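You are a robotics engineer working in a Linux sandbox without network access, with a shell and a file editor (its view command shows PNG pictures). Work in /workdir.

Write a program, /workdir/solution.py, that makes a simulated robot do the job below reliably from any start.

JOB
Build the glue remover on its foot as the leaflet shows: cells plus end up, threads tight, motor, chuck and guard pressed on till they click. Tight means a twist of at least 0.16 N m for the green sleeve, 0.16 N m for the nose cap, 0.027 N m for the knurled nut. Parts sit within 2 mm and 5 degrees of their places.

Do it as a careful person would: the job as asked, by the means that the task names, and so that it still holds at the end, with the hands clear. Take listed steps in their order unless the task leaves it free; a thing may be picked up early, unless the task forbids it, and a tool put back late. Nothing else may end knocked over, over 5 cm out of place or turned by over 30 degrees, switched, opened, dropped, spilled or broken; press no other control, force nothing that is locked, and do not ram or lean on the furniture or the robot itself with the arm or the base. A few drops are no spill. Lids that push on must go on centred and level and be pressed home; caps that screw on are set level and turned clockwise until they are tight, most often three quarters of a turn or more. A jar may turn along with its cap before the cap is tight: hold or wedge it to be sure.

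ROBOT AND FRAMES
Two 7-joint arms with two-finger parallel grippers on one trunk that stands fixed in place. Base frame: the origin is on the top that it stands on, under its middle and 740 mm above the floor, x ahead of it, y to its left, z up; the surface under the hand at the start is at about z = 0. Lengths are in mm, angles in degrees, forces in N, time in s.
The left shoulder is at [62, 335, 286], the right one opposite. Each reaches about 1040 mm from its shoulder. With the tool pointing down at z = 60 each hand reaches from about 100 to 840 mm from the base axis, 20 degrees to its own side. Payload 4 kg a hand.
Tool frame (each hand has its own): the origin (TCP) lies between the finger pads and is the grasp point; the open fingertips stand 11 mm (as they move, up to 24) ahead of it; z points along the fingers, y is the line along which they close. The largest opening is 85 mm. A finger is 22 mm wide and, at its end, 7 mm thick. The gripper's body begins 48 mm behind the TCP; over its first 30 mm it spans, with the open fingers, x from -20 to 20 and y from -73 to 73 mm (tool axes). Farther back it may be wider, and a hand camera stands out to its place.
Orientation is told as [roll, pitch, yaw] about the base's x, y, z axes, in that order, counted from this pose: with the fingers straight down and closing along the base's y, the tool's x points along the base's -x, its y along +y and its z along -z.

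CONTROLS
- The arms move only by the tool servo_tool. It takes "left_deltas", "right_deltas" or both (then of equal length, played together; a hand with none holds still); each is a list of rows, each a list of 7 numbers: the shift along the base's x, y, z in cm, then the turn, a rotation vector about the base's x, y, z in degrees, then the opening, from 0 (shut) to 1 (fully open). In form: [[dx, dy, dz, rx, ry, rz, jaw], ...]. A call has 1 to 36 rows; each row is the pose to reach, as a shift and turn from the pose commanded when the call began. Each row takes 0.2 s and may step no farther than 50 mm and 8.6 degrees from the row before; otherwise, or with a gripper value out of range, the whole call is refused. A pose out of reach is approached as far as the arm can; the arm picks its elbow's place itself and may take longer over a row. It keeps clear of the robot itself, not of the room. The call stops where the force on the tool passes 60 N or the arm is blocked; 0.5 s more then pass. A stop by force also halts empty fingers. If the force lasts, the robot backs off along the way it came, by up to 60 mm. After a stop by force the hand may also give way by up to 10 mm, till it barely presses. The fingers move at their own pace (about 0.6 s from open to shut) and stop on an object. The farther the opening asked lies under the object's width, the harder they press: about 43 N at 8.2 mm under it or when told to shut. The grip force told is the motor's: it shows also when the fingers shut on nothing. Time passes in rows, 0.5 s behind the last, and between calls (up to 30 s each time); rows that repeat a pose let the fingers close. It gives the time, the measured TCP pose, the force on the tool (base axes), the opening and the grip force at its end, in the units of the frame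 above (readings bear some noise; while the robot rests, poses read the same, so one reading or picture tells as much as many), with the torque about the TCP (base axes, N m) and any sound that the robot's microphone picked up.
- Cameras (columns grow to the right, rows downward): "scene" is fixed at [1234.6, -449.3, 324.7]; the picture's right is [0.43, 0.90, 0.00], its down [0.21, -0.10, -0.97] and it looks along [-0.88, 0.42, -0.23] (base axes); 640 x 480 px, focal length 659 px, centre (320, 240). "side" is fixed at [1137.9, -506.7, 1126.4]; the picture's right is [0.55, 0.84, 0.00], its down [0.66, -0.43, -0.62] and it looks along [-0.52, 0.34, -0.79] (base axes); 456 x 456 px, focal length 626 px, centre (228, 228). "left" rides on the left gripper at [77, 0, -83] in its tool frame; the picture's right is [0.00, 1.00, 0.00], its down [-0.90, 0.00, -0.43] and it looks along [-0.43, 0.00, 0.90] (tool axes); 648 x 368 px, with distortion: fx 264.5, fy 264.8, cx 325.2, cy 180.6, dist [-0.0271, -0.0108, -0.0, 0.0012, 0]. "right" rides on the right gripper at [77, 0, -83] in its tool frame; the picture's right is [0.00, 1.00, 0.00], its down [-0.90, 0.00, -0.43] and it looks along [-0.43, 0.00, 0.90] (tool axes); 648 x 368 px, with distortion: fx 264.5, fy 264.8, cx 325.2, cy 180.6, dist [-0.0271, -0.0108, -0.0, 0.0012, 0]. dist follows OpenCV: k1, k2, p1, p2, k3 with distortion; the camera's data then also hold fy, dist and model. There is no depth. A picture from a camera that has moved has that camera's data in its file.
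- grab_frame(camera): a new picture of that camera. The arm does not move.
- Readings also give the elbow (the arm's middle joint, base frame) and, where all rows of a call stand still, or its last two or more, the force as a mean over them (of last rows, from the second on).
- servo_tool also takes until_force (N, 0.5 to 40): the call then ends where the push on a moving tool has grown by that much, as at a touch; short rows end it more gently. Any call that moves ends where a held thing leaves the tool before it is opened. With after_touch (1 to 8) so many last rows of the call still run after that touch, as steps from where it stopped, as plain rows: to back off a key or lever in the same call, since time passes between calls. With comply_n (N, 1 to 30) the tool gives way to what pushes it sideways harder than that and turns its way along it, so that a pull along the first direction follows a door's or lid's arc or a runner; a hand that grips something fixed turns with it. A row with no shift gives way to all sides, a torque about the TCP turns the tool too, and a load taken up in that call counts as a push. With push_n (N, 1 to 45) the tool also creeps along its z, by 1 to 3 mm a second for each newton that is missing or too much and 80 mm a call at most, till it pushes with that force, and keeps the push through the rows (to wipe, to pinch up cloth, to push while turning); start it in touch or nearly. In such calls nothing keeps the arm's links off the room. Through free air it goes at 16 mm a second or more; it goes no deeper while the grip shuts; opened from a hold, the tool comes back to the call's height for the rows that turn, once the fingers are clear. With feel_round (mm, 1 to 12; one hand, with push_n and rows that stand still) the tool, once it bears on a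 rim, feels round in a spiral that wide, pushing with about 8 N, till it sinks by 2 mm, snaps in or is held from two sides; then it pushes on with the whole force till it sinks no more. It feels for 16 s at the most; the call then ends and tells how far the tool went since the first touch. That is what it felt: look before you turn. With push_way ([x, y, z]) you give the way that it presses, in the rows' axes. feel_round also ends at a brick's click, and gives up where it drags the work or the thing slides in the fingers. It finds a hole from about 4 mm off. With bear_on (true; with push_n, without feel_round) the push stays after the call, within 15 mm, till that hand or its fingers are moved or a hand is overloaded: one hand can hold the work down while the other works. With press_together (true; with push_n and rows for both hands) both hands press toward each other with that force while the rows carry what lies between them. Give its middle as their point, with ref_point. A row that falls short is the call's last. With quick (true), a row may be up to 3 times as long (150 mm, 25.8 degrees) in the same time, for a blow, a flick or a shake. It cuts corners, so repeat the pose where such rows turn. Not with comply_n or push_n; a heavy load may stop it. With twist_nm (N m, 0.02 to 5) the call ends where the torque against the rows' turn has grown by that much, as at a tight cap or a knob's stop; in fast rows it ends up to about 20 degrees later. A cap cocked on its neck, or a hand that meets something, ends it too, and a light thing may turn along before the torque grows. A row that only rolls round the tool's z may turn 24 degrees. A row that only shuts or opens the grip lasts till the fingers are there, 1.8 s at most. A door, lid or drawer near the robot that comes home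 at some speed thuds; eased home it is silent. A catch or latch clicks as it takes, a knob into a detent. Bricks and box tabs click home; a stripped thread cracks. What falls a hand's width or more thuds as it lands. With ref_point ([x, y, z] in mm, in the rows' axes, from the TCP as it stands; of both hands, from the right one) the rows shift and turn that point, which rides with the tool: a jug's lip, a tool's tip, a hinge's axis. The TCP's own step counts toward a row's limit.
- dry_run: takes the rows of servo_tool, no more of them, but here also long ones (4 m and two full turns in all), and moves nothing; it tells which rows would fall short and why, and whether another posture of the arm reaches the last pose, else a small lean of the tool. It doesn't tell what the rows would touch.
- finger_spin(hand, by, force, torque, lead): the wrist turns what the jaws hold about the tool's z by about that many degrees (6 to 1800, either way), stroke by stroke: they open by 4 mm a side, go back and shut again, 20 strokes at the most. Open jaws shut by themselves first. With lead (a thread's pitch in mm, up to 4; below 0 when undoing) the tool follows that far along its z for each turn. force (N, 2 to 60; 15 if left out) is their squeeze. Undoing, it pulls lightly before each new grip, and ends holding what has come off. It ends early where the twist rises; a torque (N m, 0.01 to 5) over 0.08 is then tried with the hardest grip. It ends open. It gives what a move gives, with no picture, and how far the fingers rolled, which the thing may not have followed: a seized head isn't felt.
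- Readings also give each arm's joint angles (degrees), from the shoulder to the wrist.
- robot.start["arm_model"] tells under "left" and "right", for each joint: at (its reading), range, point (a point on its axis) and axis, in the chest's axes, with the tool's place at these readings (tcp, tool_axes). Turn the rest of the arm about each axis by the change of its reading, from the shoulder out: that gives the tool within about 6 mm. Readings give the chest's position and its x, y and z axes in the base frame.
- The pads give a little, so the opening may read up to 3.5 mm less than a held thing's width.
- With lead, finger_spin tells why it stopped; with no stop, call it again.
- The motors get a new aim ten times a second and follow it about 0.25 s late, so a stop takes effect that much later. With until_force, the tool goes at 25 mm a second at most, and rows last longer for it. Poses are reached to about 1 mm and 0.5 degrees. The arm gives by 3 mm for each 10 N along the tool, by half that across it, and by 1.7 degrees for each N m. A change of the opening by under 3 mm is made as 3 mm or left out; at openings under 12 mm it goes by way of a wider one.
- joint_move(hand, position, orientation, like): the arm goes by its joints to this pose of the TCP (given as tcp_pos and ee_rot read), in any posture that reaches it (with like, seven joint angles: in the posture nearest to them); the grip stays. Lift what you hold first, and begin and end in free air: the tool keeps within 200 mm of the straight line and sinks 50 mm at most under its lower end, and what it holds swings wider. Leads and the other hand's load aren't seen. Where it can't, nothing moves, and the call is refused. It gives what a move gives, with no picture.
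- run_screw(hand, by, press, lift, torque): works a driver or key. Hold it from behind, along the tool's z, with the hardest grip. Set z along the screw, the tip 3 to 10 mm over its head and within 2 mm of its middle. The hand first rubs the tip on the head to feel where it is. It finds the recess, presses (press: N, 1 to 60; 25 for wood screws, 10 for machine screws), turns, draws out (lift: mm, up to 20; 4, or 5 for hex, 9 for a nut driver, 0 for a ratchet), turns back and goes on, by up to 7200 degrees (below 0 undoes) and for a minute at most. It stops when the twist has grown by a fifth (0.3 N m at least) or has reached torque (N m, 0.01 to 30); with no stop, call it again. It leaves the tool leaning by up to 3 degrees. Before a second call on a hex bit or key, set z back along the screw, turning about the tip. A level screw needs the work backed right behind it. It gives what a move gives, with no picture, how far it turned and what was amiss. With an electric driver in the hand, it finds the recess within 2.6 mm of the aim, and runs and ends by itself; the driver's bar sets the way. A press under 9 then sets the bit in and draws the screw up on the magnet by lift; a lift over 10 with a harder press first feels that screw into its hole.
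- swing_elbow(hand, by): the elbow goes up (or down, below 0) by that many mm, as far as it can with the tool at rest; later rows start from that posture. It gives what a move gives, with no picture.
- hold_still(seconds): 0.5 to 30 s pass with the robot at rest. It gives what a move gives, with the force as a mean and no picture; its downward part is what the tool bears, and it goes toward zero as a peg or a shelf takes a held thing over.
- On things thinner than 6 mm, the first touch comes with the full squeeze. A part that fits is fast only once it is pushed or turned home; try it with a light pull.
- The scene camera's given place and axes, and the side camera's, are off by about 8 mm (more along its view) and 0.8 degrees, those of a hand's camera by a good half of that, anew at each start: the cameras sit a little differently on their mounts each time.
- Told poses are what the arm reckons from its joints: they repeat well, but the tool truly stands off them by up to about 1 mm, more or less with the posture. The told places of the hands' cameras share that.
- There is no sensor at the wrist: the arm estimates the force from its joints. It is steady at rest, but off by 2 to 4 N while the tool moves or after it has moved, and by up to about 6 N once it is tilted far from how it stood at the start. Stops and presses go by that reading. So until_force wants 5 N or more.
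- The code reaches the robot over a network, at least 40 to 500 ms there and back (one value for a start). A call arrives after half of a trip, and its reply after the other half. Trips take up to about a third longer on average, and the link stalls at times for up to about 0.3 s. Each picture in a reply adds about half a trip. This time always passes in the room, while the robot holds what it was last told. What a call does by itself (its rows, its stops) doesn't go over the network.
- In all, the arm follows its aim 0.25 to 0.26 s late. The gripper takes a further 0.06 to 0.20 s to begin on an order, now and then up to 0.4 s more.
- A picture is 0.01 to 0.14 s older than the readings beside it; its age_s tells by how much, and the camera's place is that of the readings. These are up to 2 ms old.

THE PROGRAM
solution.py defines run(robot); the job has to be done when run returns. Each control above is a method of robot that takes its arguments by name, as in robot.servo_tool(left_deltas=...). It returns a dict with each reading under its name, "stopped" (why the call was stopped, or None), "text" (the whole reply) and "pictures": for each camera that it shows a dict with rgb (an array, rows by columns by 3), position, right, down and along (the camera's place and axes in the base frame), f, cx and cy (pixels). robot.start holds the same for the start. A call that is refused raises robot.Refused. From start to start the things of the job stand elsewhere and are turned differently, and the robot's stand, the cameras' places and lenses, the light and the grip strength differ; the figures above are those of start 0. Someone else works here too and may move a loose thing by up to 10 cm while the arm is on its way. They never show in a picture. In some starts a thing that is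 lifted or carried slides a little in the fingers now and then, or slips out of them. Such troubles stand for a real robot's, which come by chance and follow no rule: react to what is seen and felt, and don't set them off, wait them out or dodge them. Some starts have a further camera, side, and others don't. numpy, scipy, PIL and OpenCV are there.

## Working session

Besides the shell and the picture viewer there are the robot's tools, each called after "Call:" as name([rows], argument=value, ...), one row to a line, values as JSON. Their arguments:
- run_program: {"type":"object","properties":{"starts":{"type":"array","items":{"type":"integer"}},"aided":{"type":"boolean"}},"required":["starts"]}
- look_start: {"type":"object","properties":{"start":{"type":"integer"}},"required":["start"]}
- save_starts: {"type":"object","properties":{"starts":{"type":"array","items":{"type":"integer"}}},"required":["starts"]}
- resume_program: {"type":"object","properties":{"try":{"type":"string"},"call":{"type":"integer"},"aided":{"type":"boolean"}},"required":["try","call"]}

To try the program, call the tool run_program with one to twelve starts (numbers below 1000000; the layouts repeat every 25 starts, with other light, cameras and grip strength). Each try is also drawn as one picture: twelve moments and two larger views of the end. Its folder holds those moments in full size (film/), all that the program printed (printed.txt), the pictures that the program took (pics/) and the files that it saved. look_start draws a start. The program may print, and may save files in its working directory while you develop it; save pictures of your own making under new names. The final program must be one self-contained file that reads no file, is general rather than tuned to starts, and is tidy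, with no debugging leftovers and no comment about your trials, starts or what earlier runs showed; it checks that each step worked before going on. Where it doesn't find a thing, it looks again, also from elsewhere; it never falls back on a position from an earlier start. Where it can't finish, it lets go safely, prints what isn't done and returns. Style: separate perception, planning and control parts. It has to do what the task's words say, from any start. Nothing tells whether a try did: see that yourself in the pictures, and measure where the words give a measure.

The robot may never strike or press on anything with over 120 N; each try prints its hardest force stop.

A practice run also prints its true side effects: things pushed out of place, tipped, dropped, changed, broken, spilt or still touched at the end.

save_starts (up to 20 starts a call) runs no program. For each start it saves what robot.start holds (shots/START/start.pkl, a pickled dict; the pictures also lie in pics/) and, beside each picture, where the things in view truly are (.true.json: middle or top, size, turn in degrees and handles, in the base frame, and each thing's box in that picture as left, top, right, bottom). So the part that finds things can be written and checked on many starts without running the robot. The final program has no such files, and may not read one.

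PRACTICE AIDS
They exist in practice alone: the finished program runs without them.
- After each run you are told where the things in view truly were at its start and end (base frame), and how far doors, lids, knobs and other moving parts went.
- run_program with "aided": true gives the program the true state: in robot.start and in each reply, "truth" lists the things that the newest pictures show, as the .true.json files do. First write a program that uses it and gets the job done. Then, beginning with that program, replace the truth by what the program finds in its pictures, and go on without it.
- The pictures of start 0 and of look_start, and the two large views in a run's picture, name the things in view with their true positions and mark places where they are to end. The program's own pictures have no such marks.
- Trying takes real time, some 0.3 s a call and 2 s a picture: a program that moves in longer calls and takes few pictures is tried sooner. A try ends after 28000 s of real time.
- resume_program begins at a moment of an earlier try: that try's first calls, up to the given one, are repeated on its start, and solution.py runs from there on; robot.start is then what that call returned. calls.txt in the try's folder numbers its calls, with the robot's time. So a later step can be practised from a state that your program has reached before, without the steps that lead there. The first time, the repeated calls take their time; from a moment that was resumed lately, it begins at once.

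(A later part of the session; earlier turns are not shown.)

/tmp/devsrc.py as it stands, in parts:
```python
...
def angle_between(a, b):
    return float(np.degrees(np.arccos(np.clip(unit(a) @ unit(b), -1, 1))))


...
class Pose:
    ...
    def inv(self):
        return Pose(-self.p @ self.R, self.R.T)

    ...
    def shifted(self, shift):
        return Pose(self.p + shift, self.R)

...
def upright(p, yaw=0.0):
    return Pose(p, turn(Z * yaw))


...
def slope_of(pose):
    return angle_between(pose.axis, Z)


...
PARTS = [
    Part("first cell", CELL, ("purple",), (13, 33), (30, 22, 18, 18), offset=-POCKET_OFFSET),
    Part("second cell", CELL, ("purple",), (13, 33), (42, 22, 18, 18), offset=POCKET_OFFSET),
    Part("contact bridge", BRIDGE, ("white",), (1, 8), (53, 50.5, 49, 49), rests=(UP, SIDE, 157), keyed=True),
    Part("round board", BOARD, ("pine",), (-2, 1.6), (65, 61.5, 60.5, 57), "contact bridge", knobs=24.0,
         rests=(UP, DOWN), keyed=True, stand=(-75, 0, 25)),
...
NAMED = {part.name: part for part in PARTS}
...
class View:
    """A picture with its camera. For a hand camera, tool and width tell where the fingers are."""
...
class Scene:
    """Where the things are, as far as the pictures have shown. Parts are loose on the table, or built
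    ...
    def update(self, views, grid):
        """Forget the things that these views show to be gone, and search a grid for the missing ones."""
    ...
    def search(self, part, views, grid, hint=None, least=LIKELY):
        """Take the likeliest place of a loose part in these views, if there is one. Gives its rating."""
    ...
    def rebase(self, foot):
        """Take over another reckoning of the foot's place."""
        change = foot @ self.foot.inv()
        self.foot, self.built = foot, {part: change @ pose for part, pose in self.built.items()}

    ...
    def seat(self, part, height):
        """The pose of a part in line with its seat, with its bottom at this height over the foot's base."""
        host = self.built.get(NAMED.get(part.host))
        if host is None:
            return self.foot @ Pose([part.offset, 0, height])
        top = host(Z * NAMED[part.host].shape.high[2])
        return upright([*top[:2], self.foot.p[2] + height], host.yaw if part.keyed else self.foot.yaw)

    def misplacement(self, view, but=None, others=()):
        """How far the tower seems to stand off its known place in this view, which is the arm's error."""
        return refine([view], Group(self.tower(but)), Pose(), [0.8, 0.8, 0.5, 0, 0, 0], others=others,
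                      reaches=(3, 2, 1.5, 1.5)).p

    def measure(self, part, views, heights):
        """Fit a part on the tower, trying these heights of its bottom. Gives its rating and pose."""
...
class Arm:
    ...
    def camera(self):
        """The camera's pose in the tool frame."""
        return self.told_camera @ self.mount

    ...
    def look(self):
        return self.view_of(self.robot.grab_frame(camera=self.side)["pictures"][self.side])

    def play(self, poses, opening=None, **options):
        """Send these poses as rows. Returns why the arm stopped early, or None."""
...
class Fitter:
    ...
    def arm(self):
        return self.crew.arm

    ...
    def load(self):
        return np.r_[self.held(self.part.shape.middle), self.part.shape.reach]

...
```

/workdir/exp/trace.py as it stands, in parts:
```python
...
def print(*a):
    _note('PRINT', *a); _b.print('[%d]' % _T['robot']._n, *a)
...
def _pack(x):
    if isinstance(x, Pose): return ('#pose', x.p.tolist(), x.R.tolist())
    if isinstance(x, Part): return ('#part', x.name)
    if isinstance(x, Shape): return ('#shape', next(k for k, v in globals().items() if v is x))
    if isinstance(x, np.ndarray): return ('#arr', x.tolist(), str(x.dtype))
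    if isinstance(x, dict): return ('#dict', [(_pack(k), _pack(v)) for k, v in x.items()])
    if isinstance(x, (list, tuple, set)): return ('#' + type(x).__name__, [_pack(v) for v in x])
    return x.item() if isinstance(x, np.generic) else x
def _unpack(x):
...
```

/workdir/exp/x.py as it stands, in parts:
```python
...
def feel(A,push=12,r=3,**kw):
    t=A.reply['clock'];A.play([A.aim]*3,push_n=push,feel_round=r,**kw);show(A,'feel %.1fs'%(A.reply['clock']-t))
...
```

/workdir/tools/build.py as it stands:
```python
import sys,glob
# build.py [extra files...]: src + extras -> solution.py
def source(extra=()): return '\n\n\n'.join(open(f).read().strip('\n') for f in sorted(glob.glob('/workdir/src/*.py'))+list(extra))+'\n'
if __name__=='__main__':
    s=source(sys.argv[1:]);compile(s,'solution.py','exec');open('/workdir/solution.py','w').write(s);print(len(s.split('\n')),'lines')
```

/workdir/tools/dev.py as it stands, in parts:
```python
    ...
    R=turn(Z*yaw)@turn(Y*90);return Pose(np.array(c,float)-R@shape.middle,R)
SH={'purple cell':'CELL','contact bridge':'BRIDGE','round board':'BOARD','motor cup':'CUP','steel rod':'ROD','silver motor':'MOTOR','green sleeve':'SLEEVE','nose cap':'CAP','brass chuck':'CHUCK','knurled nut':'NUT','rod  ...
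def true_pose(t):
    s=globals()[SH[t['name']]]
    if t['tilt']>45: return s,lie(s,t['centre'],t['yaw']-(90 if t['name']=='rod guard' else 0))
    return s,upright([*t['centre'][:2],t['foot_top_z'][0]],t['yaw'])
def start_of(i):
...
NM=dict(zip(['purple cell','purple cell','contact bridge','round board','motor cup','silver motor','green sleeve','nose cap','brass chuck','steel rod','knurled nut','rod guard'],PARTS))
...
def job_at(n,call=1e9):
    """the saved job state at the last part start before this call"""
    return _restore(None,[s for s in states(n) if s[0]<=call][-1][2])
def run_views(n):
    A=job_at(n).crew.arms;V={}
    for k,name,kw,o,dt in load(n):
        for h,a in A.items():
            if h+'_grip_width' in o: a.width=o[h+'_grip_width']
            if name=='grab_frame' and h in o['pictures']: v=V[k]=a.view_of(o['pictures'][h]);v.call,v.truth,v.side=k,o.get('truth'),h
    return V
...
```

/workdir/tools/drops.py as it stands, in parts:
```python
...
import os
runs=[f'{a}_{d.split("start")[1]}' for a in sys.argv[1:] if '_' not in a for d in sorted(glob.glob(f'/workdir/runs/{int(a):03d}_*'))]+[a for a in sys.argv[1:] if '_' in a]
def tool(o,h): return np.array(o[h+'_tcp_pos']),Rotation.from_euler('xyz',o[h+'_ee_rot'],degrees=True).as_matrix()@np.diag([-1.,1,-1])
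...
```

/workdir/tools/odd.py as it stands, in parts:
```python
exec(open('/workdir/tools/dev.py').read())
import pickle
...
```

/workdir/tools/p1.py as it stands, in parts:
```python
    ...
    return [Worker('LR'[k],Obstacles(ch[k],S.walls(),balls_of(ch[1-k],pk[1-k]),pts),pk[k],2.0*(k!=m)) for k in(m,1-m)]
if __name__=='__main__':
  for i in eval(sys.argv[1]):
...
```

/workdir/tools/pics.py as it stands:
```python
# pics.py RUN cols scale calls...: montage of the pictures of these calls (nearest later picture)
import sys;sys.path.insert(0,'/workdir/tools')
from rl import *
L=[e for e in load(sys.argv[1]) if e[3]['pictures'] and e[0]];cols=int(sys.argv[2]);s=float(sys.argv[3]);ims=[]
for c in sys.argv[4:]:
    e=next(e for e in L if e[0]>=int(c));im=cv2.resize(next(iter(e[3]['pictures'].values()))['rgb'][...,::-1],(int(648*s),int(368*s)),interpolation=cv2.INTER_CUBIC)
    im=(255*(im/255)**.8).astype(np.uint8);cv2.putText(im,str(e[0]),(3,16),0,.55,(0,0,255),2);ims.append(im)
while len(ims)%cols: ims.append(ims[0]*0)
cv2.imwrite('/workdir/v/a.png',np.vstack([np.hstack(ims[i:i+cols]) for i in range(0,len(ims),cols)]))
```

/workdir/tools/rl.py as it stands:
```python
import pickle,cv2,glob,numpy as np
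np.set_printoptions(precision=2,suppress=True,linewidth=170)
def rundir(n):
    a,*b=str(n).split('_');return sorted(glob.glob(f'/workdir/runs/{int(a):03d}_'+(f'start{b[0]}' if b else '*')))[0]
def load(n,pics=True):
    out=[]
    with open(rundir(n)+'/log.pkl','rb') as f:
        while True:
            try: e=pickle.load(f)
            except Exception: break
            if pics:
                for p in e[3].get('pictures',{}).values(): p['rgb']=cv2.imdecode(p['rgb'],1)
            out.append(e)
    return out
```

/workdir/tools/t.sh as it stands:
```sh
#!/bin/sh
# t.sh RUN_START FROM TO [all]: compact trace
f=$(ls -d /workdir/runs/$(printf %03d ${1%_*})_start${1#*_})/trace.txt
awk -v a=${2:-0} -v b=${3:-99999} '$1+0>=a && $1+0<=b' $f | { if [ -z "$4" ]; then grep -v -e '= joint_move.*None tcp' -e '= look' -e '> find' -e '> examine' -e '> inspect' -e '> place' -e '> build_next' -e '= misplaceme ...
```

View /workdir/v/a.png

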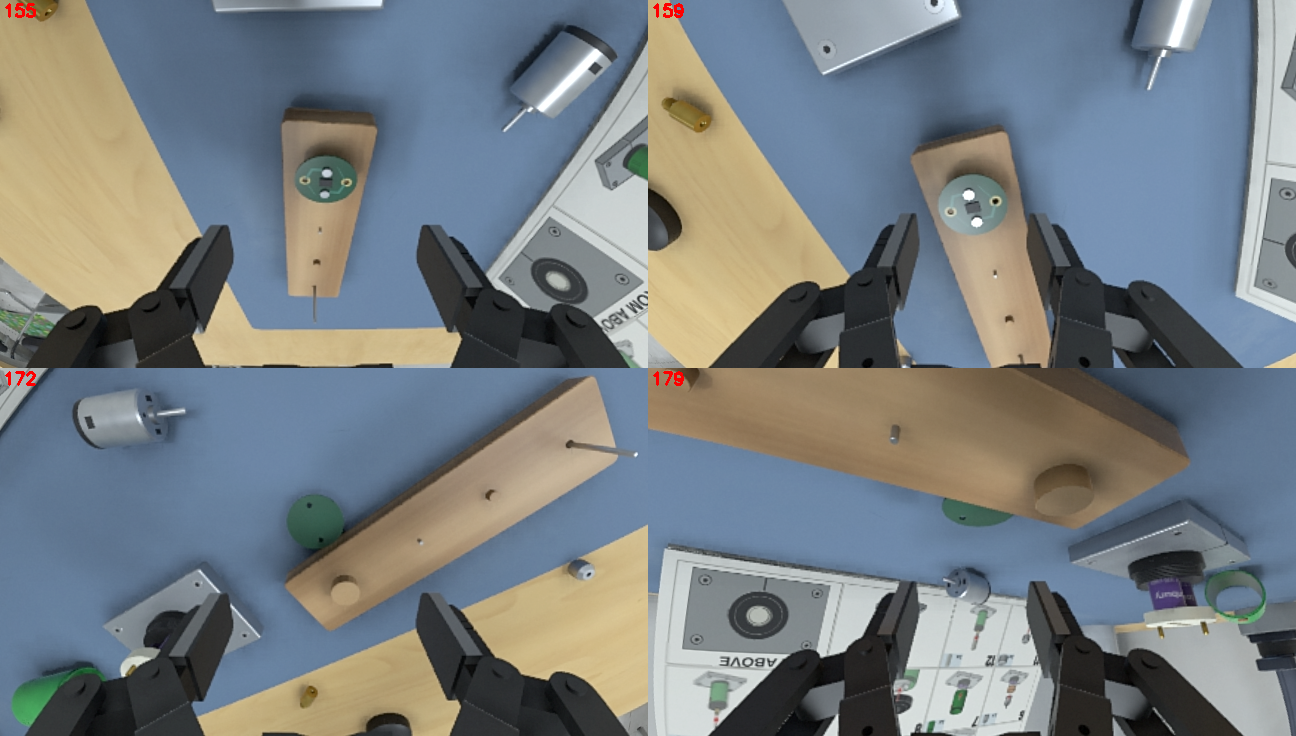

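```bash
cd /workdir && W=230 tools/t.sh 37_2 183 512 | grep -v -e '= play(\[3\]' -e '> sits' -e '< sits' -e 'measure' -e '< inspect' -e 'verify' -e 'review' -e 'recover' -e '-> 0.00 None' | awk 'NR<22 || /PRINT|take|plan_|play|identify|rule_out/' | head -70
```

```text
 192 426 = search(round board,[2],(642.6,-8.3,20.8)/ax[0.213,-0.348,-0.913]/y170.3,0.33) -> 0.18 None 
 192 426 = identify(round board,[2],(642.6,-8.3,20.8)/ax[0.213,-0.348,-0.913]/y170.3) -> (0.20,(642.4,-9.6,14.4)/ax[-0.103,-0.417,-0.903]/y158.7,0.01) [3.3s]
 192 426 = rule_out(round board,(642.6,-8.3,20.8)/ax[0.213,-0.348,-0.913]/y170.3) 
 192 426 < examine -> False None [5.0s]
 194 434 = search(round board,[1]) -> 0.56 (638.9,-13.1,25.3)/up/y73.4 
 198 445 = search(round board,[2],(638.9,-13.1,25.3)/up/y73.4,0.33) -> 0.07 None 
 198 445 = identify(round board,[2],(638.9,-13.1,25.3)/up/y73.4) -> (0.16,(637.2,-28.6,32.9)/ax[-0.138,0.953,-0.268]/y-168.7,-0.33) [4.8s]
 198 445 = rule_out(round board,(638.9,-13.1,25.3)/up/y73.4) 
 198 445 = search(round board,[1]) -> 0.19 None 
 198 445 < examine -> False None [6.7s]
 208 475 = search(round board,[1]) -> 0.23 (634.3,-16.3,16.3)/up/y-15.1 
 213 488 = identify(round board,[2],(634.3,-16.3,16.3)/up/y-15.1) -> (0.21,(646.2,-23.5,24.2)/ax[0.028,0.787,-0.616]/y-162.9,0.06) [3.2s]
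 216 497 = search(round board,[3],(646.2,-23.5,24.2)/ax[0.028,0.787,-0.616]/y-162.9,0.33) -> 0.03 None 
 216 497 = identify(round board,[3],(646.2,-23.5,24.2)/ax[0.028,0.787,-0.616]/y-162.9) -> (0.08,(646.0,-23.5,23.6)/ax[0.033,0.781,-0.624]/y-160.6,0.01) [4.3s]
 216 497 = rule_out(round board,(646.2,-23.5,24.2)/ax[0.028,0.787,-0.616]/y-162.9) 
 216 497 = search(round board,[1]) -> 0.08 None 
 216 497 < examine -> False None [10.7s]
 216 497 = search(round board,[1],least=0.20) -> 0.23 (634.3,-16.3,16.3)/up/y-15.1 
 222 515 = identify(round board,[2],(634.3,-16.3,16.3)/up/y-15.1) -> (0.00,0.00) [3.3s]
 222 515 = rule_out(round board,(634.3,-16.3,16.3)/up/y-15.1) 
 222 515 < examine -> False None [5.3s]
 244 571 = identify(round board,[2],(620.3,-21.9,16.3)/up/y-82.1) -> (0.23,(632.1,-28.3,32.5)/ax[-0.126,0.96,-0.251]/y-169.2,0.09) [4.7s]
 248 583 = identify(round board,[3],(632.1,-28.3,32.5)/ax[-0.126,0.96,-0.251]/y-169.2) -> (0.08,(631.7,-29.3,34.6)/ax[-0.13,0.96,-0.247]/y-169.0,-0.05) [7.4s]
 248 583 = rule_out(round board,(632.1,-28.3,32.5)/ax[-0.126,0.96,-0.251]/y-169.2) 
 253 602 = identify(round board,[2],(620.3,-21.9,16.3)/up/y-82.1) -> (0.02,(622.9,-16.3,20.5)/ax[0.0,0.0,-1.0]/y-180.0,-0.01) [2.8s]
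 253 602 = rule_out(round board,(620.3,-21.9,16.3)/up/y-82.1) 
 336 802 PRINT Setback: the round board is nowhere to be seen
 350 837 = identify(round board,[2],(637.5,-14.0,25.3)/up/y-17.6) -> (0.50,(649.9,-8.3,23.2)/ax[-0.61,-0.478,-0.632]/y-37.3,0.28) [4.5s]
 350 837 = plan_toward_seat(round board,[2],False) False [5.4s]
 350 837 > take(round board,Carry(3.12 right w39.0 open[53.0,53.0] grasp(-6.6,16.1,-9.8)/ax[0.368,-0.893,0.259]/y-67.6 goal(448.1,-164.0,18.4)/ax[0.24,-0.896,0.375]/y6.2 above[27,45,2,84,-13,28,22] over[46,45,-1,97,35,65,35]))
 354 860 = play([8],uf=9) tcp(647.5,-10.2,64.3) F[-2.7,-2.7,0.8] w53.1 
 356 862 = play([8],uf=7) tcp(645.2,-10.8,42.5) F[-1.7,-3.4,0.2] w53.1 
 358 866 PRINT Setback: the fingers shut to 0.0 mm on the round board
 372 891 = identify(round board,[2],(649.9,-8.3,23.2)/ax[-0.61,-0.478,-0.632]/y-37.3) -> (0.19,(645.3,-8.7,20.5)/ax[0.0,0.0,-1.0]/y-19.5,0.08) [3.6s]
 372 891 = rule_out(round board,(649.9,-8.3,23.2)/ax[-0.61,-0.478,-0.632]/y-37.3) 
 378 910 = identify(round board,[2],(639.4,-13.2,25.3)/up/y79.0) -> (0.19,(642.8,-10.2,14.7)/ax[-0.013,-0.306,-0.952]/y-31.6,0.01) [4.1s]
 378 910 = rule_out(round board,(639.4,-13.2,25.3)/up/y79.0) 
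 385 930 = identify(round board,[2],(639.6,-26.6,16.3)/up/y-28.5) -> (0.18,(642.8,-22.8,21.7)/ax[-0.411,0.837,-0.361]/y-152.8,0.04) [2.1s]
 385 930 = rule_out(round board,(639.6,-26.6,16.3)/up/y-28.5) 
 394 951 = identify(round board,[2],(636.4,-8.9,16.3)/up/y-5.4) -> (0.30,(640.6,-10.7,10.6)/ax[0.076,0.382,0.921]/y-95.1,0.11) [2.6s]
 397 959 = identify(round board,[3],(640.6,-10.7,10.6)/ax[0.076,0.382,0.921]/y-95.1) -> (0.09,(635.8,-8.0,20.5)/ax[0.0,-0.0,-1.0]/y-179.3,0.02) 
 397 959 = rule_out(round board,(640.6,-10.7,10.6)/ax[0.076,0.382,0.921]/y-95.1) 
 459 1103 PRINT Setback: the round board is nowhere to be seen
 472 1133 = identify(round board,[2],(639.9,-13.4,25.3)/up/y74.1) -> (0.22,(650.6,-8.0,24.3)/ax[-0.654,-0.474,-0.589]/y-40.0,0.04) [5.3s]
 475 1151 = identify(round board,[3],(650.6,-8.0,24.3)/ax[-0.654,-0.474,-0.589]/y-40.0) -> (0.10,(650.6,-7.9,23.9)/ax[-0.634,-0.499,-0.591]/y-39.1,0.03) [4.2s]
 475 1151 = rule_out(round board,(650.6,-8.0,24.3)/ax[-0.654,-0.474,-0.589]/y-40.0) 
 480 1168 = identify(round board,[2],(639.9,-13.4,25.3)/up/y74.1) -> (0.37,(638.7,-5.7,15.0)/ax[0.125,-0.732,-0.67]/y-168.4,0.18) [5.0s]
 480 1168 = plan_toward_seat(round board,[2],False) False [2.7s]
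 480 1168 PRINT Setback: there is no way to take hold of the round board
 492 1206 = identify(round board,[2],(638.7,-5.7,15.0)/ax[0.125,-0.732,-0.67]/y-168.4) -> (0.00,0.00) 
 492 1206 = rule_out(round board,(638.7,-5.7,15.0)/ax[0.125,-0.732,-0.67]/y-168.4) 
 501 1233 = identify(round board,[2],(639.7,-12.2,0.3)/up/y-17.2) -> (0.71,(640.1,-11.7,4.5)/ax[-0.0,0.0,-1.0]/y167.1,0.37) [2.3s]
 501 1233 = plan_toward_seat(round board,[2],False) False [3.6s]
 501 1233 > take(round board,Carry(1.64 right w39.0 open[53.0,53.0] grasp(-0.0,-0.0,-19.2)/up/y-105.0 goal(449.5,-164.8,4.5)/ax[0.0,0.0,-1.0]/y165.0 above[29,60,0,49,0,71,-117] over[23,33,0,109,0,38,-113]))
 505 1250 = play([8],uf=9) tcp(640.3,-11.9,45.1) F[-1.5,-1.6,0.8] w52.8 
 507 1253 = play([6],uf=7) tcp(640.1,-11.8,27.1) F[-2.1,-1.0,0.5] w52.8 
 508 1255 = play([10],uf=5) tcp(639.9,-11.7,19.9) F[-2.0,-0.5,1.5] w52.8 
 508 1255 PRINT Setback: the fingertips didn't come to rest beside the round board
```

```bash
cd /workdir && tools/t.sh 37_8 500 600 | grep -v -e 'play(\[[23]\]' -e search -e identify | cut -c1-170 | head -75
```

```text
 500 1451 = play([8],uf=7) tcp(455.9,51.7,25.9) F[-1.9,-2.4,2.0] w28.5 
 502 1452 = fit_gripped(knurled nut,(455.4,51.9,0.3)/up/y-67.2,[3]) -> (-1.3,0.3,26.0)/ax[-0.002,0.0,-1.0]/y150.0 
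 503 1455 = play([4]) tcp(455.5,51.7,34.0) F[-1.8,-1.0,0.1] w13.7 
 504 1457 = play([5]) tcp(455.6,52.2,86.2) F[-1.2,0.6,0.1] w13.7 
 504 1457 < take held (-1.3,0.3,26.0)/ax[-0.002,0.0,-1.0]/y150.0 planned (0.0,0.0,25.7)/ax[0.0,0.0,-1.0]/y150.0 
 504 1457 > insert()
 508 1462 = fit_held(knurled nut,(-1.3,0.3,26.0)/ax[-0.002,0.0,-1.0]/y150.0) -> (-1.3,0.3,26.0)/ax[-0.002,0.0,-1.0]/y150.0 
 509 1465 = play([4],uf=9) tcp(502.0,-31.8,204.9) F[-1.6,0.1,3.4] w13.7 
 509 1465 > _feel_in((501.7,-33.2,131.9)/up/y-89.8)
 510 1469 = play([27],uf=6) -> TOUCH12 tcp(503.2,-31.7,191.5) F[-0.2,-0.2,2.6] w13.7 
 511 1471 = play([6],push_n=11.40) tcp(503.6,-30.8,191.0) F[-1.1,-1.4,11.8] w13.7 
 512 1475 = play([6],push_n=12.40,feel_round=2.50) -> stopped in row 6 (right hand): it sank and bears again,or is held from two sides; the commanded pose is now the meas
 513 1477 = play([12],uf=6) -> TOUCH6 tcp(503.0,-32.0,164.0) F[-2.0,-1.4,1.6] w13.7 
 514 1479 = play([6],push_n=11.40) tcp(503.7,-31.9,163.5) F[-4.1,-2.9,10.6] w13.7 
 515 1486 = play([6],push_n=12.40,feel_round=2.50) -> stopped in row 6 (right hand): it sank and bears again,or is held from two sides; the commanded pose is now the meas
 515 1486 < _feel_in -> True 
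 517 1490 = play([5]) tcp(500.7,-35.5,187.6) F[-1.0,-2.1,-0.2] w28.1 
 517 1490 > sits(knurled nut,134.20)
 526 1510 = measure(knurled nut,[2],[130.0,132.5,135.0]) -> (0.49,(501.0,-33.5,134.7)/up/y0.2) 
 526 1510 < inspect -> True (0.3,0.5,134.4)/up/y0.0 
 526 1510 < sits -> False 
 526 1510 PRINT Setback: the knurled nut doesn't sit right
 526 1510 > recover()
 526 1510 ===== knurled nut
 526 1510 > review()
 526 1510 > verify(knurled nut)
 526 1510 > sits(knurled nut,134.20)
 532 1523 = measure(knurled nut,[2],[130.0,132.5,135.0]) -> (0.50,(501.1,-33.9,134.6)/ax[-0.011,0.003,1.0]/y0.2) 
 532 1523 < inspect -> True (0.4,0.1,134.4)/ax[-0.011,0.003,1.0]/y0.0 
 532 1523 < sits -> False 
 532 1523 > take_off(knurled nut)
 538 1536 < examine -> True (501.1,-33.8,132.3)/ax[-0.004,-0.009,1.0]/y60.0 [3.2s]
 538 1536 > move_aside(knurled nut)
 538 1536 > take(knurled nut,Carry(2.22 right w14.1 open[28.1,28.1] grasp(0.0,0.0,25.7)/ax[0.0,0.0,-1.0]/y-0.0 goal(330.4,55.4,0.3)/up/y90.0 above[34,34,0,76,0,69,27] ove
 542 1554 = play([8],uf=9) tcp(500.9,-33.9,179.6) F[-0.1,-0.8,1.4] w28.5 
 544 1558 = play([8],uf=7) tcp(500.7,-34.1,157.6) F[-2.4,-1.4,1.3] w28.5 
 546 1560 = fit_gripped(knurled nut,(500.7,-33.9,132.4)/ax[-0.004,-0.009,1.0]/y60.0,[11]) -> (-1.1,0.0,25.5)/ax[-0.004,-0.0,-1.0]/y-0.0 
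 547 1562 = play([4]) tcp(500.9,-33.7,166.7) F[0.1,-1.8,-1.7] w13.7 
 548 1564 = play([5]) tcp(500.5,-33.5,218.2) F[-0.6,-0.7,-0.6] w13.7 
 548 1564 < take held (-1.1,0.0,25.5)/ax[-0.004,-0.0,-1.0]/y-0.0 planned (0.0,0.0,25.7)/ax[0.0,0.0,-1.0]/y-0.0 
 548 1564 > set_down((330.4,55.4,0.3)/up/y90.0,[54.73,36.97,-0.05,99.2,0.04,43.83,35.18],28.10)
 551 1568 = fit_held(knurled nut,(-1.1,0.0,25.5)/ax[-0.004,-0.0,-1.0]/y-0.0) -> (-1.1,0.0,25.5)/ax[-0.004,-0.0,-1.0]/y-0.0 
 552 1572 = play([12],uf=9) tcp(330.1,56.7,30.4) F[-1.2,-1.2,0.5] w13.7 
 553 1575 = play([13],uf=5) -> TOUCH9 tcp(330.3,57.4,25.7) F[-0.9,-1.1,0.8] w13.7 
 555 1578 = play([5]) tcp(330.5,56.9,56.1) F[-2.2,-0.9,-1.6] w28.1 
 555 1578 < move_aside -> True [5.9s]
 555 1578 < verify -> False [10.3s]
 555 1578 > verify(steel rod)
 555 1578 > sits(steel rod,127.00)
 561 1591 = measure(steel rod,[2],[124.0,126.5,129.0,131.5,134.0]) -> (0.49,(499.7,-33.4,125.1)/ax[-0.008,0.006,1.0]/y0.2) 
 561 1591 < inspect -> True (-1.0,0.6,124.8)/ax[-0.008,0.006,1.0]/y0.0 
 561 1591 < sits -> True 
 561 1591 < verify -> True 
 567 1608 < examine -> True (330.3,57.5,0.3)/up/y-144.2 
 567 1608 = plan_toward_seat(knurled nut,[2],True) True 
 567 1608 > take(knurled nut,Carry(1.97 right w14.1 open[28.1,28.1] grasp(0.0,0.0,25.7)/ax[0.0,0.0,-1.0]/y90.0 goal(499.3,-33.1,132.2)/up/y-149.8 above[55,37,0,99,0,44,-1
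 570 1616 = play([8],uf=9) tcp(330.3,57.5,47.9) F[-0.3,-0.8,2.1] w28.1 
 572 1619 = play([8],uf=7) tcp(330.7,58.0,26.0) F[-1.8,-1.3,2.3] w28.1 
 574 1621 = fit_gripped(knurled nut,(330.6,57.6,0.3)/up/y-144.2,[0]) -> (0.4,0.3,25.4)/ax[-0.005,0.0,-1.0]/y90.0 
 575 1624 = play([4]) tcp(330.7,57.6,33.8) F[-0.3,-1.8,-0.1] w13.7 
 576 1626 = play([5]) tcp(330.6,57.7,86.3) F[-1.7,-0.8,1.3] w13.7 
 576 1626 < take held (0.4,0.3,25.4)/ax[-0.005,0.0,-1.0]/y90.0 planned (0.0,0.0,25.7)/ax[0.0,0.0,-1.0]/y90.0 
 576 1626 > insert()
 580 1631 = fit_held(knurled nut,(0.4,0.3,25.4)/ax[-0.005,0.0,-1.0]/y90.0) -> (0.4,0.3,25.4)/ax[-0.005,0.0,-1.0]/y90.0 
 581 1634 = play([4],uf=9) tcp(499.9,-33.2,203.8) F[-1.9,-0.9,1.3] w13.7 
 581 1634 > _feel_in((499.8,-33.9,131.7)/up/y-149.8)
 582 1640 = play([26],uf=6) -> TOUCH26 tcp(500.3,-33.2,158.1) F[-1.0,-3.2,3.2] w13.7 
 583 1643 = play([6],push_n=9.30) tcp(500.2,-33.1,157.8) F[-1.9,-4.6,8.8] w13.7 
 583 1643 < _feel_in -> True 
 585 1647 = play([5]) tcp(500.1,-33.5,184.1) F[-2.4,-1.7,-1.6] w28.1 
 585 1647 > sits(knurled nut,134.20)
 593 1665 = measure(knurled nut,[2],[130.0,132.5,135.0]) -> (0.49,(500.6,-33.2,134.8)/ax[-0.001,-0.013,1.0]/y0.2) 
 593 1665 < inspect -> True (-0.1,0.8,134.6)/ax[-0.001,-0.013,1.0]/y-0.0 [1.6s]
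 593 1665 < sits -> False [1.6s]
 593 1665 PRINT Setback: the knurled nut doesn't sit right
```

```bash
cd /workdir && tools/t.sh 37_17 196 222 | grep -v -e 'play(\[[23]\]' -e search -e identify | cut -c1-170; python3 - <<'E'
exec(open('tools/dev.py').read())
for n,nm,rng in (('37_17','motor cup',(200,225)),('37_8','knurled nut',(490,600))):
  for k,name,kw,o,dt in load(n,False):
    if rng[0]<k<rng[1] and o.get('truth') and name=='grab_frame':
        print(k,[(t['name'][:5],t['centre'],t['tilt']) for t in o['truth'] if t['name'] in(nm,'steel rod') and (t['centre'][2]>40 or t['name']==nm)])
E
```

```text
 198 492 = fit_held(motor cup,(-1.3,0.2,24.4)/ax[0.003,0.001,-1.0]/y60.9) -> (-1.3,0.2,24.4)/ax[0.003,0.001,-1.0]/y60.9 
 199 495 = play([4],uf=9) tcp(267.5,-0.6,93.6) F[0.7,0.9,-2.4] w38.0 
 199 495 > _feel_in((266.5,-0.1,58.6)/up/y-89.8)
 200 498 = play([14],uf=6) -> TOUCH11 tcp(268.0,-0.5,85.6) F[0.4,-1.1,-0.9] w38.0 
 201 500 = play([6],push_n=5.60) tcp(268.1,-0.3,85.6) F[-0.5,-2.6,5.7] w38.0 
 202 503 = play([9],push_n=4.60) tcp(268.3,0.7,85.4) F[0.8,-0.5,4.5] w38.0 
 203 520 = play([6],push_n=6.60,feel_round=2.50) tcp(265.5,2.0,84.1) F[1.6,1.8,3.1] w38.0 
 203 520 < _feel_in -> True 
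 205 524 = play([5]) tcp(265.6,1.1,111.2) F[1.4,-0.7,-1.3] w53.2 
 205 524 > sits(motor cup,60.10)
 211 534 = measure(motor cup,[2],[58.6,61.1]) -> (0.37,(266.0,2.0,60.8)/ax[-0.002,-0.114,0.993]/y-88.7) 
 211 534 < inspect -> True (-1.8,0.0,60.5)/ax[0.114,-0.002,0.993]/y1.4 
 211 534 < sits -> False 
 211 534 PRINT Setback: the motor cup doesn't sit right
 211 534 > recover()
 211 534 ===== motor cup
 211 534 > review()
 211 534 > verify(motor cup)
 211 534 > sits(motor cup,60.10)
 216 543 = measure(motor cup,[2],[58.6,61.1]) -> (0.42,(265.6,1.4,59.3)/ax[0.065,-0.024,0.998]/y-90.3) 
 216 543 < inspect -> True (-1.1,-0.4,59.0)/ax[0.024,0.065,0.998]/y-0.1 
 216 543 < sits -> True 
 216 543 < verify -> True 
 216 543 ===== motor
 221 553 < examine -> True (110.9,58.6,14.1)/ax[0.306,0.952,0.0]/y72.3 [4.7s]
 221 553 = plan_toward_seat(motor,[2],True) True 
 221 553 > take(motor,Carry(2.77 right w27.7 open[41.7,41.7] grasp(-17.8,0.0,37.5)/ax[0.914,-0.0,-0.407]/y-0.0 goal(266.6,1.0,67.3)/up/y149.9 above[79,47,0,82,-3,75,-6] o
209 [('motor', [264.0, 4.0, 67.0], 7)]
211 [('motor', [264.0, 4.0, 67.0], 7)]
213 [('motor', [264.0, 4.0, 67.0], 7)]
216 [('motor', [264.0, 4.0, 67.0], 7)]
218 [('motor', [264.0, 4.0, 67.0], 7)]
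221 [('motor', [264.0, 4.0, 67.0], 7)]
491 [('steel', [500.0, -35.0, 149.0], 0), ('knurl', [455.0, 51.0, 6.0], 0)]
495 [('steel', [500.0, -35.0, 149.0], 0), ('knurl', [455.0, 51.0, 6.0], 0)]
499 [('steel', [500.0, -35.0, 149.0], 0), ('knurl', [455.0, 51.0, 6.0], 0)]
502 [('steel', [500.0, -35.0, 149.0], 0), ('knurl', [455.0, 51.0, 6.0], 0)]
508 [('steel', [500.0, -35.0, 149.0], 0), ('knurl', [501.0, -34.0, 204.0], 0)]
522 [('steel', [500.0, -35.0, 149.0], 0), ('knurl', [500.0, -35.0, 138.0], 0)]
526 [('steel', [500.0, -35.0, 149.0], 0), ('knurl', [500.0, -35.0, 138.0], 0)]
528 [('steel', [500.0, -35.0, 149.0], 0), ('knurl', [500.0, -35.0, 138.0], 0)]
532 [('steel', [500.0, -35.0, 149.0], 0), ('knurl', [500.0, -35.0, 138.0], 0)]
535 [('steel', [500.0, -35.0, 149.0], 0), ('knurl', [500.0, -35.0, 138.0], 0)]
538 [('steel', [500.0, -35.0, 149.0], 0), ('knurl', [500.0, -35.0, 138.0], 0)]
543 [('steel', [500.0, -35.0, 149.0], 0), ('knurl', [500.0, -35.0, 138.0], 0)]
546 [('steel', [500.0, -34.0, 149.0], 0), ('knurl', [500.0, -34.0, 138.0], 0)]
551 [('steel', [499.0, -34.0, 149.0], 2), ('knurl', [330.0, 55.0, 66.0], 0)]
559 [('steel', [499.0, -34.0, 149.0], 2), ('knurl', [330.0, 57.0, 6.0], 0)]
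561 [('steel', [499.0, -34.0, 149.0], 2), ('knurl', [330.0, 57.0, 6.0], 0)]
565 [('steel', [499.0, -34.0, 149.0], 2), ('knurl', [330.0, 57.0, 6.0], 0)]
567 [('steel', [499.0, -34.0, 149.0], 2), ('knurl', [330.0, 57.0, 6.0], 0)]
571 [('steel', [499.0, -34.0, 149.0], 2), ('knurl', [330.0, 57.0, 6.0], 0)]
574 [('steel', [499.0, -34.0, 149.0], 2), ('knurl', [331.0, 57.0, 6.0], 0)]
580 [('steel', [499.0, -34.0, 149.0], 2), ('knurl', [499.0, -33.0, 203.0], 0)]
590 [('steel', [500.0, -34.0, 149.0], 0), ('knurl', [500.0, -34.0, 138.0], 0)]
593 [('steel', [500.0, -34.0, 149.0], 0), ('knurl', [500.0, -34.0, 138.0], 0)]
595 [('steel', [500.0, -34.0, 149.0], 0), ('knurl', [500.0, -34.0, 138.0], 0)]
599 [('steel', [500.0, -34.0, 149.0], 0), ('knurl', [500.0, -34.0, 138.0], 0)]
```

```bash
cd /workdir && cat > tools/insp.py <<'E'
# insp.py RUN...: measured heights/tilts at inspections against the truth
exec(open('/workdir/tools/dev.py').read())
import re,collections
TN={p.name:n for n,p in NM.items()};TN['first cell']='purple cell'
def runs_of(args): return [f'{a}_{d.split("start")[1]}' for a in args if '_' not in a for d in sorted(glob.glob(f'/workdir/runs/{int(a):03d}_*'))]+[a for a in args if '_' in a]
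def inspections(n):
    T=open(rundir(n)+'/trace.txt').read().split('\n');cur=None
    for l in T:
        if m:=re.search(r'> inspect\((.*)\)',l): cur=[m[1],[]]
        elif cur and '= look(' in l: cur[1].append(int(l.split()[0]))
        elif m:=re.search(r'< inspect -> True \((.*)\)/ax\[(.*)\]',l): yield cur[0],cur[1],np.array(eval(m[1])),np.array(eval(m[2]));cur=None
        elif '< inspect' in l: cur=None
if __name__=='__main__':
  S=collections.defaultdict(list)
  for n in runs_of(sys.argv[1:]):
    L={e[0]:e for e in load(n,False)}
    for name,calls,p,ax in inspections(n):
        t=[t for c in calls for t in L[c][3].get('truth') or [] if t['name']==TN[name] and t['centre'][2]>30]
        if not t: continue
        t=t[-1];z=t['foot_top_z'][0]
        S[name,z].append((p[2]-z,np.hypot(*p[:2]-[NAMED[name].offset,0]),angle_between(ax,Z),t['tilt'],n))
  for (name,z),v in sorted(S.items(),key=lambda kv:(PARTS.index(NAMED[kv[0][0]]),kv[0][1])):
    a=np.array([r[:4] for r in v]);print('%-15s %4.0f n%2d dz %5.1f +-%.1f [%4.1f %4.1f] xy max %.1f tilt mean %.1f max %.1f true max %d'%(name,z,len(a),a[:,0].mean(),a[:,0].std(),a[:,0].min(),a[:,0].max(),a[:,1].max(),a[:,2].mean(),a[:,2].max(),a[:,3].max()),v[a[:,0].argmax()][4])
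E
python3 tools/insp.py 36 37
```

```text
Traceback (most recent call last):
  File "/workdir/tools/insp.py", line 17, in <module>
    for name,calls,p,ax in inspections(n):
                           ~~~~~~~~~~~^^^
  File "/workdir/tools/insp.py", line 11, in inspections
    elif m:=re.search(r'< inspect -> True \((.*)\)/ax\[(.*)\]',l): yield cur[0],cur[1],np.array(eval(m[1])),np.array(eval(m[2]));cur=None
                                                                                                                     ~~~~^^^^^^
  File "<string>", line 1
    -0.006, 0.001, 1.0]/y0.1 [1.6s
                      ^
SyntaxError: unmatched ']'
```

```bash
cd /workdir && sed -i 's#True \\((.\*)\\)/ax\\\[(.\*)\\\]#True \\((.*?)\\)/ax\\[(.*?)\\]#' tools/insp.py && python3 tools/insp.py 36 37
```

```text
first cell        18 n15 dz  -0.4 +-0.1 [-0.6 -0.3] xy max 1.0 tilt mean 1.1 max 1.9 true max 0 36_0
second cell       18 n14 dz  -0.4 +-0.1 [-0.7 -0.2] xy max 1.1 tilt mean 1.1 max 2.0 true max 0 37_12
contact bridge    49 n23 dz  -0.1 +-0.2 [-0.4  0.1] xy max 0.7 tilt mean 0.3 max 0.7 true max 0 37_2
round board       57 n14 dz   0.4 +-0.2 [ 0.0  0.9] xy max 1.1 tilt mean 0.5 max 0.9 true max 0 37_8
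motor cup         57 n 2 dz   2.8 +-0.8 [ 2.0  3.5] xy max 1.8 tilt mean 5.3 max 6.6 true max 7 37_17
motor cup         59 n12 dz   0.2 +-0.3 [-0.1  0.7] xy max 1.5 tilt mean 0.4 max 0.6 true max 0 37_8
motor             66 n13 dz   0.5 +-0.5 [-0.5  1.1] xy max 1.3 tilt mean 0.5 max 1.4 true max 0 37_17
motor             67 n13 dz   0.9 +-0.3 [ 0.3  1.2] xy max 1.7 tilt mean 0.5 max 1.1 true max 0 37_12
green sleeve      22 n13 dz  -0.1 +-0.4 [-0.8  0.6] xy max 0.7 tilt mean 0.3 max 0.8 true max 0 37_17
green sleeve      27 n13 dz  -0.6 +-0.3 [-1.1 -0.1] xy max 0.5 tilt mean 0.3 max 0.5 true max 0 36_7
nose cap          94 n13 dz   0.9 +-0.4 [ 0.1  1.5] xy max 0.3 tilt mean 0.2 max 0.4 true max 0 37_8
nose cap          99 n13 dz   0.4 +-0.3 [-0.2  1.0] xy max 0.6 tilt mean 0.3 max 0.9 true max 0 37_8
brass chuck      114 n13 dz   0.8 +-0.4 [-0.3  1.3] xy max 1.4 tilt mean 1.2 max 2.7 true max 0 36_7
brass chuck      115 n13 dz   0.8 +-0.5 [ 0.1  1.6] xy max 1.3 tilt mean 1.2 max 2.1 true max 0 37_8
steel rod        124 n15 dz   0.6 +-0.6 [-0.7  1.5] xy max 2.2 tilt mean 1.3 max 3.7 true max 3 37_8
knurled nut      130 n13 dz   1.5 +-0.4 [ 0.7  2.4] xy max 0.9 tilt mean 1.0 max 1.9 true max 1 37_8
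knurled nut      132 n16 dz   1.7 +-0.5 [ 1.0  2.6] xy max 1.5 tilt mean 0.7 max 1.6 true max 2 37_8
rod guard        110 n12 dz   0.9 +-0.4 [ 0.0  1.7] xy max 0.3 tilt mean 0.1 max 0.2 true max 0 37_8
rod guard        111 n12 dz   1.1 +-0.4 [ 0.1  1.8] xy max 0.7 tilt mean 0.2 max 0.5 true max 0 37_8
```

```bash
cd /workdir && cat > /tmp/i1.py <<'E'
exec(open('/workdir/tools/insp.py').read().split("if __name__")[0])
import pickle
D=[]
for n in runs_of(['36','37']):
    V=run_views(n)
    for name,calls,p,ax in inspections(n):
        t=[t for c in calls for t in V[c].truth or [] if t['name']==TN[name] and t['centre'][2]>30]
        if not t: continue
        job=job_at(n,calls[0]);part=NAMED[name];arm=job.crew.arms[V[calls[-1]].side]
        if arm.foot is None or len({V[c].side for c in calls})>1: continue
        job.scene.rebase(arm.foot)
        D.append((n,name,t[-1],[({k:getattr(V[c],k) for k in('focal','centre','lens','size','width','mat','call')},V[c].rgb.astype(np.uint8),_pack([V[c].told,V[c].camera,V[c].tool])) for c in calls],_pack(vars(job.scene))))
pickle.dump(D,open('/tmp/insp.pkl','wb'));print(len(D))
E
cat > tools/inspdata.py <<'E'
exec(open('/workdir/tools/dev.py').read())
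import pickle,collections
def mkview(d,rgb,poses):
    v=View.__new__(View);vars(v).update(d);v.rgb=rgb.astype(np.float32);v.told,v.camera,v.tool=_unpack(poses);v._slopes,v._densities={},{};return v
def cases():
    for n,name,t,vs,sc in pickle.load(open('/tmp/insp.pkl','rb')):
        S=Scene.__new__(Scene);vars(S).update(_unpack(sc));yield n,NAMED[name],t,[mkview(*v) for v in vs],S
def report(R):
    for (k,z),v in sorted(R.items()):
        a=np.array(v);print('%-15s %4.0f n%2d dz %5.1f +-%.1f [%4.1f %4.1f] xy mean %.1f max %.1f tilt mean %.1f max %.1f score %.2f min %.2f'%(PARTS[k].name,z,len(a),a[:,0].mean(),a[:,0].std(),a[:,0].min(),a[:,0].max(),a[:,1].mean(),a[:,1].max(),a[:,2].mean(),a[:,2].max(),a[:,3].mean(),a[:,3].min()))
E
cat > /tmp/i2.py <<'E'
exec(open('/workdir/tools/inspdata.py').read())
R=collections.defaultdict(list);M=collections.defaultdict(list)
for n,part,t,views,S in cases():
    for p,q in list(S.built.items()):
        if p is not part: S.built[p]=upright([*q.p[:2],S.foot.p[2]+p.heights.seat],q.yaw)
    z=t['foot_top_z'][0];S.built[part]=S.seat(part,z)
    for v in views:
        m=S.misplacement(v,part,[(part.shape,S.built[part])]);M[PARTS.index(part)].append(m[2]);v.camera=v.camera.shifted(-m)
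    h=part.heights;s,q=S.measure(part,views,np.arange(h.seat,h.caught+3,2.5));q=S.foot.inv()@q
    R[PARTS.index(part),z].append((q.p[2]-z,np.hypot(q.p[0]-part.offset,q.p[1]),slope_of(q),s))
report(R);print({k:(round(np.mean(v),2),round(np.std(v),2)) for k,v in M.items()})
E
export OMP_NUM_THREADS=1; time python3 /tmp/i1.py; time python3 /tmp/i2.py | sed 's/np.float64//g'
```

```text
251
first cell        18 n15 dz  -0.4 +-0.1 [-0.6 -0.3] xy mean 0.7 max 1.0 tilt mean 1.1 max 1.9 score 0.63 min 0.56
second cell       18 n13 dz  -0.3 +-0.2 [-0.8 -0.1] xy mean 0.7 max 1.0 tilt mean 1.1 max 2.1 score 0.63 min 0.57
contact bridge    49 n23 dz  -0.1 +-0.2 [-0.4  0.1] xy mean 0.4 max 0.7 tilt mean 0.3 max 0.7 score 0.66 min 0.61
round board       57 n14 dz   0.4 +-0.2 [ 0.0  0.7] xy mean 0.6 max 1.0 tilt mean 0.4 max 0.9 score 0.64 min 0.60
motor cup         57 n 2 dz   2.9 +-0.1 [ 2.8  3.0] xy mean 1.8 max 2.0 tilt mean 5.2 max 7.0 score 0.40 min 0.39
motor cup         59 n12 dz   0.1 +-0.2 [-0.1  0.6] xy mean 0.9 max 1.5 tilt mean 0.4 max 0.6 score 0.66 min 0.62
motor             66 n13 dz   0.5 +-0.5 [-0.4  1.1] xy mean 1.1 max 1.3 tilt mean 0.5 max 1.4 score 0.46 min 0.39
motor             67 n13 dz   0.8 +-0.2 [ 0.3  1.2] xy mean 1.2 max 1.8 tilt mean 0.5 max 1.1 score 0.49 min 0.45
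green sleeve      22 n13 dz  -0.4 +-0.2 [-0.7 -0.1] xy mean 0.3 max 0.7 tilt mean 0.3 max 0.8 score 0.59 min 0.56
green sleeve      27 n13 dz  -0.7 +-0.3 [-1.2 -0.0] xy mean 0.4 max 0.8 tilt mean 0.3 max 0.5 score 0.56 min 0.49
nose cap          94 n13 dz   0.9 +-0.3 [ 0.2  1.5] xy mean 0.2 max 0.3 tilt mean 0.2 max 0.5 score 0.64 min 0.59
nose cap          99 n13 dz   0.4 +-0.3 [-0.1  1.3] xy mean 0.2 max 0.6 tilt mean 0.3 max 0.9 score 0.62 min 0.59
brass chuck      114 n13 dz   0.1 +-0.2 [-0.3  0.4] xy mean 0.8 max 1.4 tilt mean 1.5 max 2.8 score 0.57 min 0.50
brass chuck      115 n13 dz   0.1 +-0.3 [-0.4  0.5] xy mean 0.7 max 1.3 tilt mean 1.3 max 2.2 score 0.56 min 0.52
steel rod        124 n15 dz   0.0 +-0.5 [-1.1  0.6] xy mean 0.8 max 1.9 tilt mean 1.3 max 3.7 score 0.57 min 0.42
knurled nut      130 n13 dz   0.6 +-0.2 [ 0.1  1.0] xy mean 0.5 max 0.8 tilt mean 1.0 max 1.8 score 0.48 min 0.41
knurled nut      132 n16 dz   0.8 +-0.3 [ 0.4  1.3] xy mean 0.5 max 1.6 tilt mean 0.7 max 1.6 score 0.51 min 0.43
rod guard        110 n12 dz   0.2 +-0.2 [-0.1  0.9] xy mean 0.2 max 0.3 tilt mean 0.1 max 0.3 score 0.77 min 0.73
rod guard        111 n12 dz   0.4 +-0.2 [ 0.0  0.6] xy mean 0.3 max 0.7 tilt mean 0.2 max 0.5 score 0.77 min 0.68
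{0: ((-0.17), (0.08)), 1: ((-0.25), (0.13)), 2: ((-0.32), (0.14)), 3: ((-0.5), (0.16)), 4: ((-0.52), (0.18)), 5: ((-0.52), (0.14)), 6: ((-0.31), (0.2)), 7: ((-0.51), (0.14)), 8: ((-0.18), (0.09)), 9: ((-0.29), (0.09)), 10: ((-0.37), (0.15)), 11: ((-0.35), (0.12))}
real	0m13.028s
user	0m11.016s
sys	0m1.944s

real	3m4.671s
user	3m3.074s
sys	0m1.555s
```

```bash
cd /workdir && cat > tools/feel.py <<'E'
# feel.py RUN...: what each insertion needed
exec(open('/workdir/tools/insp.py').read().split("if __name__")[0])
S=collections.defaultdict(list)
for n in runs_of(sys.argv[1:]):
    cur=None
    for l in open(rundir(n)+'/trace.txt'):
        if m:=re.search('===== (.*)',l): part=m[1]
        if '> _feel_in' in l: cur=''
        elif cur is not None and 'feel_round' in l: cur+='F'
        elif cur is not None and 'play([9]' in l and 'push_n' in l: cur+='t'
        elif cur is not None and 'push_n' in l: cur+='p'
        elif '< _feel_in' in l: S[part].append((cur+('' if 'True' in l else '!'),n));cur=None
for p in PARTS: v=S[p.name];print('%-15s'%p.name,sum(c=='p' for c,_ in v),'of',len(v),' '.join('%s:%s'%(n,c) for c,n in v if c!='p'))
E
python3 tools/feel.py 32 36 37; python3 - <<'E'
exec(open('/workdir/tools/dev.py').read())
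for k,name,kw,o,dt in load('37_17',False):
    if 170<k<212 and o.get('truth') and name=='grab_frame':
        print(k,[(t['name'][:7],t['centre'],t['yaw']) for t in o['truth'] if t['name'] in('motor cup','round board','contact bridge')])
E
tools/t.sh 37_17 165 200 | grep -e take -e 'inspect' -e 'examine'|cut -c1-200;  python3 tools/pics.py 37_17 2 1 192 198 209 211
```

```text
first cell      22 of 25 32_12:pF 37_16:pF 37_18:pF
second cell     19 of 25 32_1:pF 32_11:pF 32_4:pF 32_8:pF 37_19:pp 37_22:pF
contact bridge  18 of 26 32_4:pp 32_6:pp 32_8:pp 37_16:pp 37_18:pp 37_19:pp 37_8:ppF! 37_8:ppF
round board     21 of 24 32_11:ppF 32_4:ppF 37_16:pp
motor cup       22 of 24 32_12:ppF 37_17:ppF
motor           24 of 25 32_12:pF
green sleeve    21 of 24 32_6:pF! 32_6:pF 37_12:pp
nose cap        23 of 23 
brass chuck     20 of 23 32_8:pF 37_15:pF 37_8:pF
steel rod       22 of 23 32_6:pF
knurled nut     12 of 28 32_1:pF! 32_1:pF 32_13:pF 32_4:pF 32_6:pF 32_9:pF 36_0:pF 37_12:pF 37_16:pF! 37_16:pF! 37_16:pF 37_17:pF! 37_17:pF 37_19:pF! 37_19:pF 37_8:pFpF
rod guard       10 of 24 32_1:pp 32_13:pFpF 32_4:pF 32_5:pF 32_6:pF! 32_6:pFpF 32_9:pF 36_0:pF 37_14:pF! 37_15:pF 37_18:pF 37_20:pF! 37_20:pF 37_8:pF
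172 [('contact', [266.0, 0.0, 57.0], -90.0), ('round b', [266.0, 0.0, 59.0], -90.0), ('motor c', [36.0, 175.0, 8.0], -90.0)]
174 [('contact', [266.0, 0.0, 57.0], -90.0), ('round b', [266.0, 0.0, 59.0], -90.0), ('motor c', [36.0, 175.0, 8.0], -90.0)]
176 [('contact', [266.0, 0.0, 57.0], -90.0), ('round b', [266.0, 0.0, 59.0], -90.0), ('motor c', [36.0, 175.0, 8.0], -90.0)]
182 [('contact', [266.0, 0.0, 57.0], -90.0), ('round b', [266.0, 0.0, 59.0], -90.0), ('motor c', [36.0, 175.0, 8.0], -90.0)]
190 [('contact', [266.0, 0.0, 57.0], -90.0), ('round b', [266.0, 0.0, 59.0], -90.0), ('motor c', [36.0, 175.0, 8.0], -90.0)]
193 [('contact', [266.0, 0.0, 57.0], -90.0), ('round b', [266.0, 0.0, 59.0], -90.0), ('motor c', [37.0, 175.0, 8.0], -90.0)]
198 [('contact', [266.0, 0.0, 57.0], -90.0), ('round b', [266.0, 0.0, 59.0], -90.0), ('motor c', [267.0, 0.0, 95.0], -73.0)]
209 [('contact', [265.0, 0.0, 57.0], -91.0), ('round b', [265.0, -1.0, 59.0], -91.0), ('motor c', [264.0, 4.0, 67.0], -76.0)]
211 [('contact', [265.0, 0.0, 57.0], -91.0), ('round b', [265.0, -1.0, 59.0], -91.0), ('motor c', [264.0, 4.0, 67.0], -76.0)]
 174 426 < inspect -> True (-0.2,0.6,57.2)/ax[-0.002,-0.0,1.0]/y0.1 [1.6s]
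 182 453 < examine -> True (36.9,175.1,0.3)/up/y-106.2 [4.0s]
 182 453 > take(motor cup,Carry(2.05 right w38.8 open[52.8,52.8] grasp(0.0,0.0,24.7)/ax[0.0,0.0,-1.0]/y60.0 goal(266.5,0.0,58.9)/up/y-89.8 above[92,40,0,92,0,48,-139] over[58,26,0,113,0,40,-88]))
 195 488 < take held (-1.3,0.2,24.4)/ax[0.003,0.001,-1.0]/y60.9 planned (0.0,0.0,24.7)/ax[0.0,0.0,-1.0]/y60.0 
```

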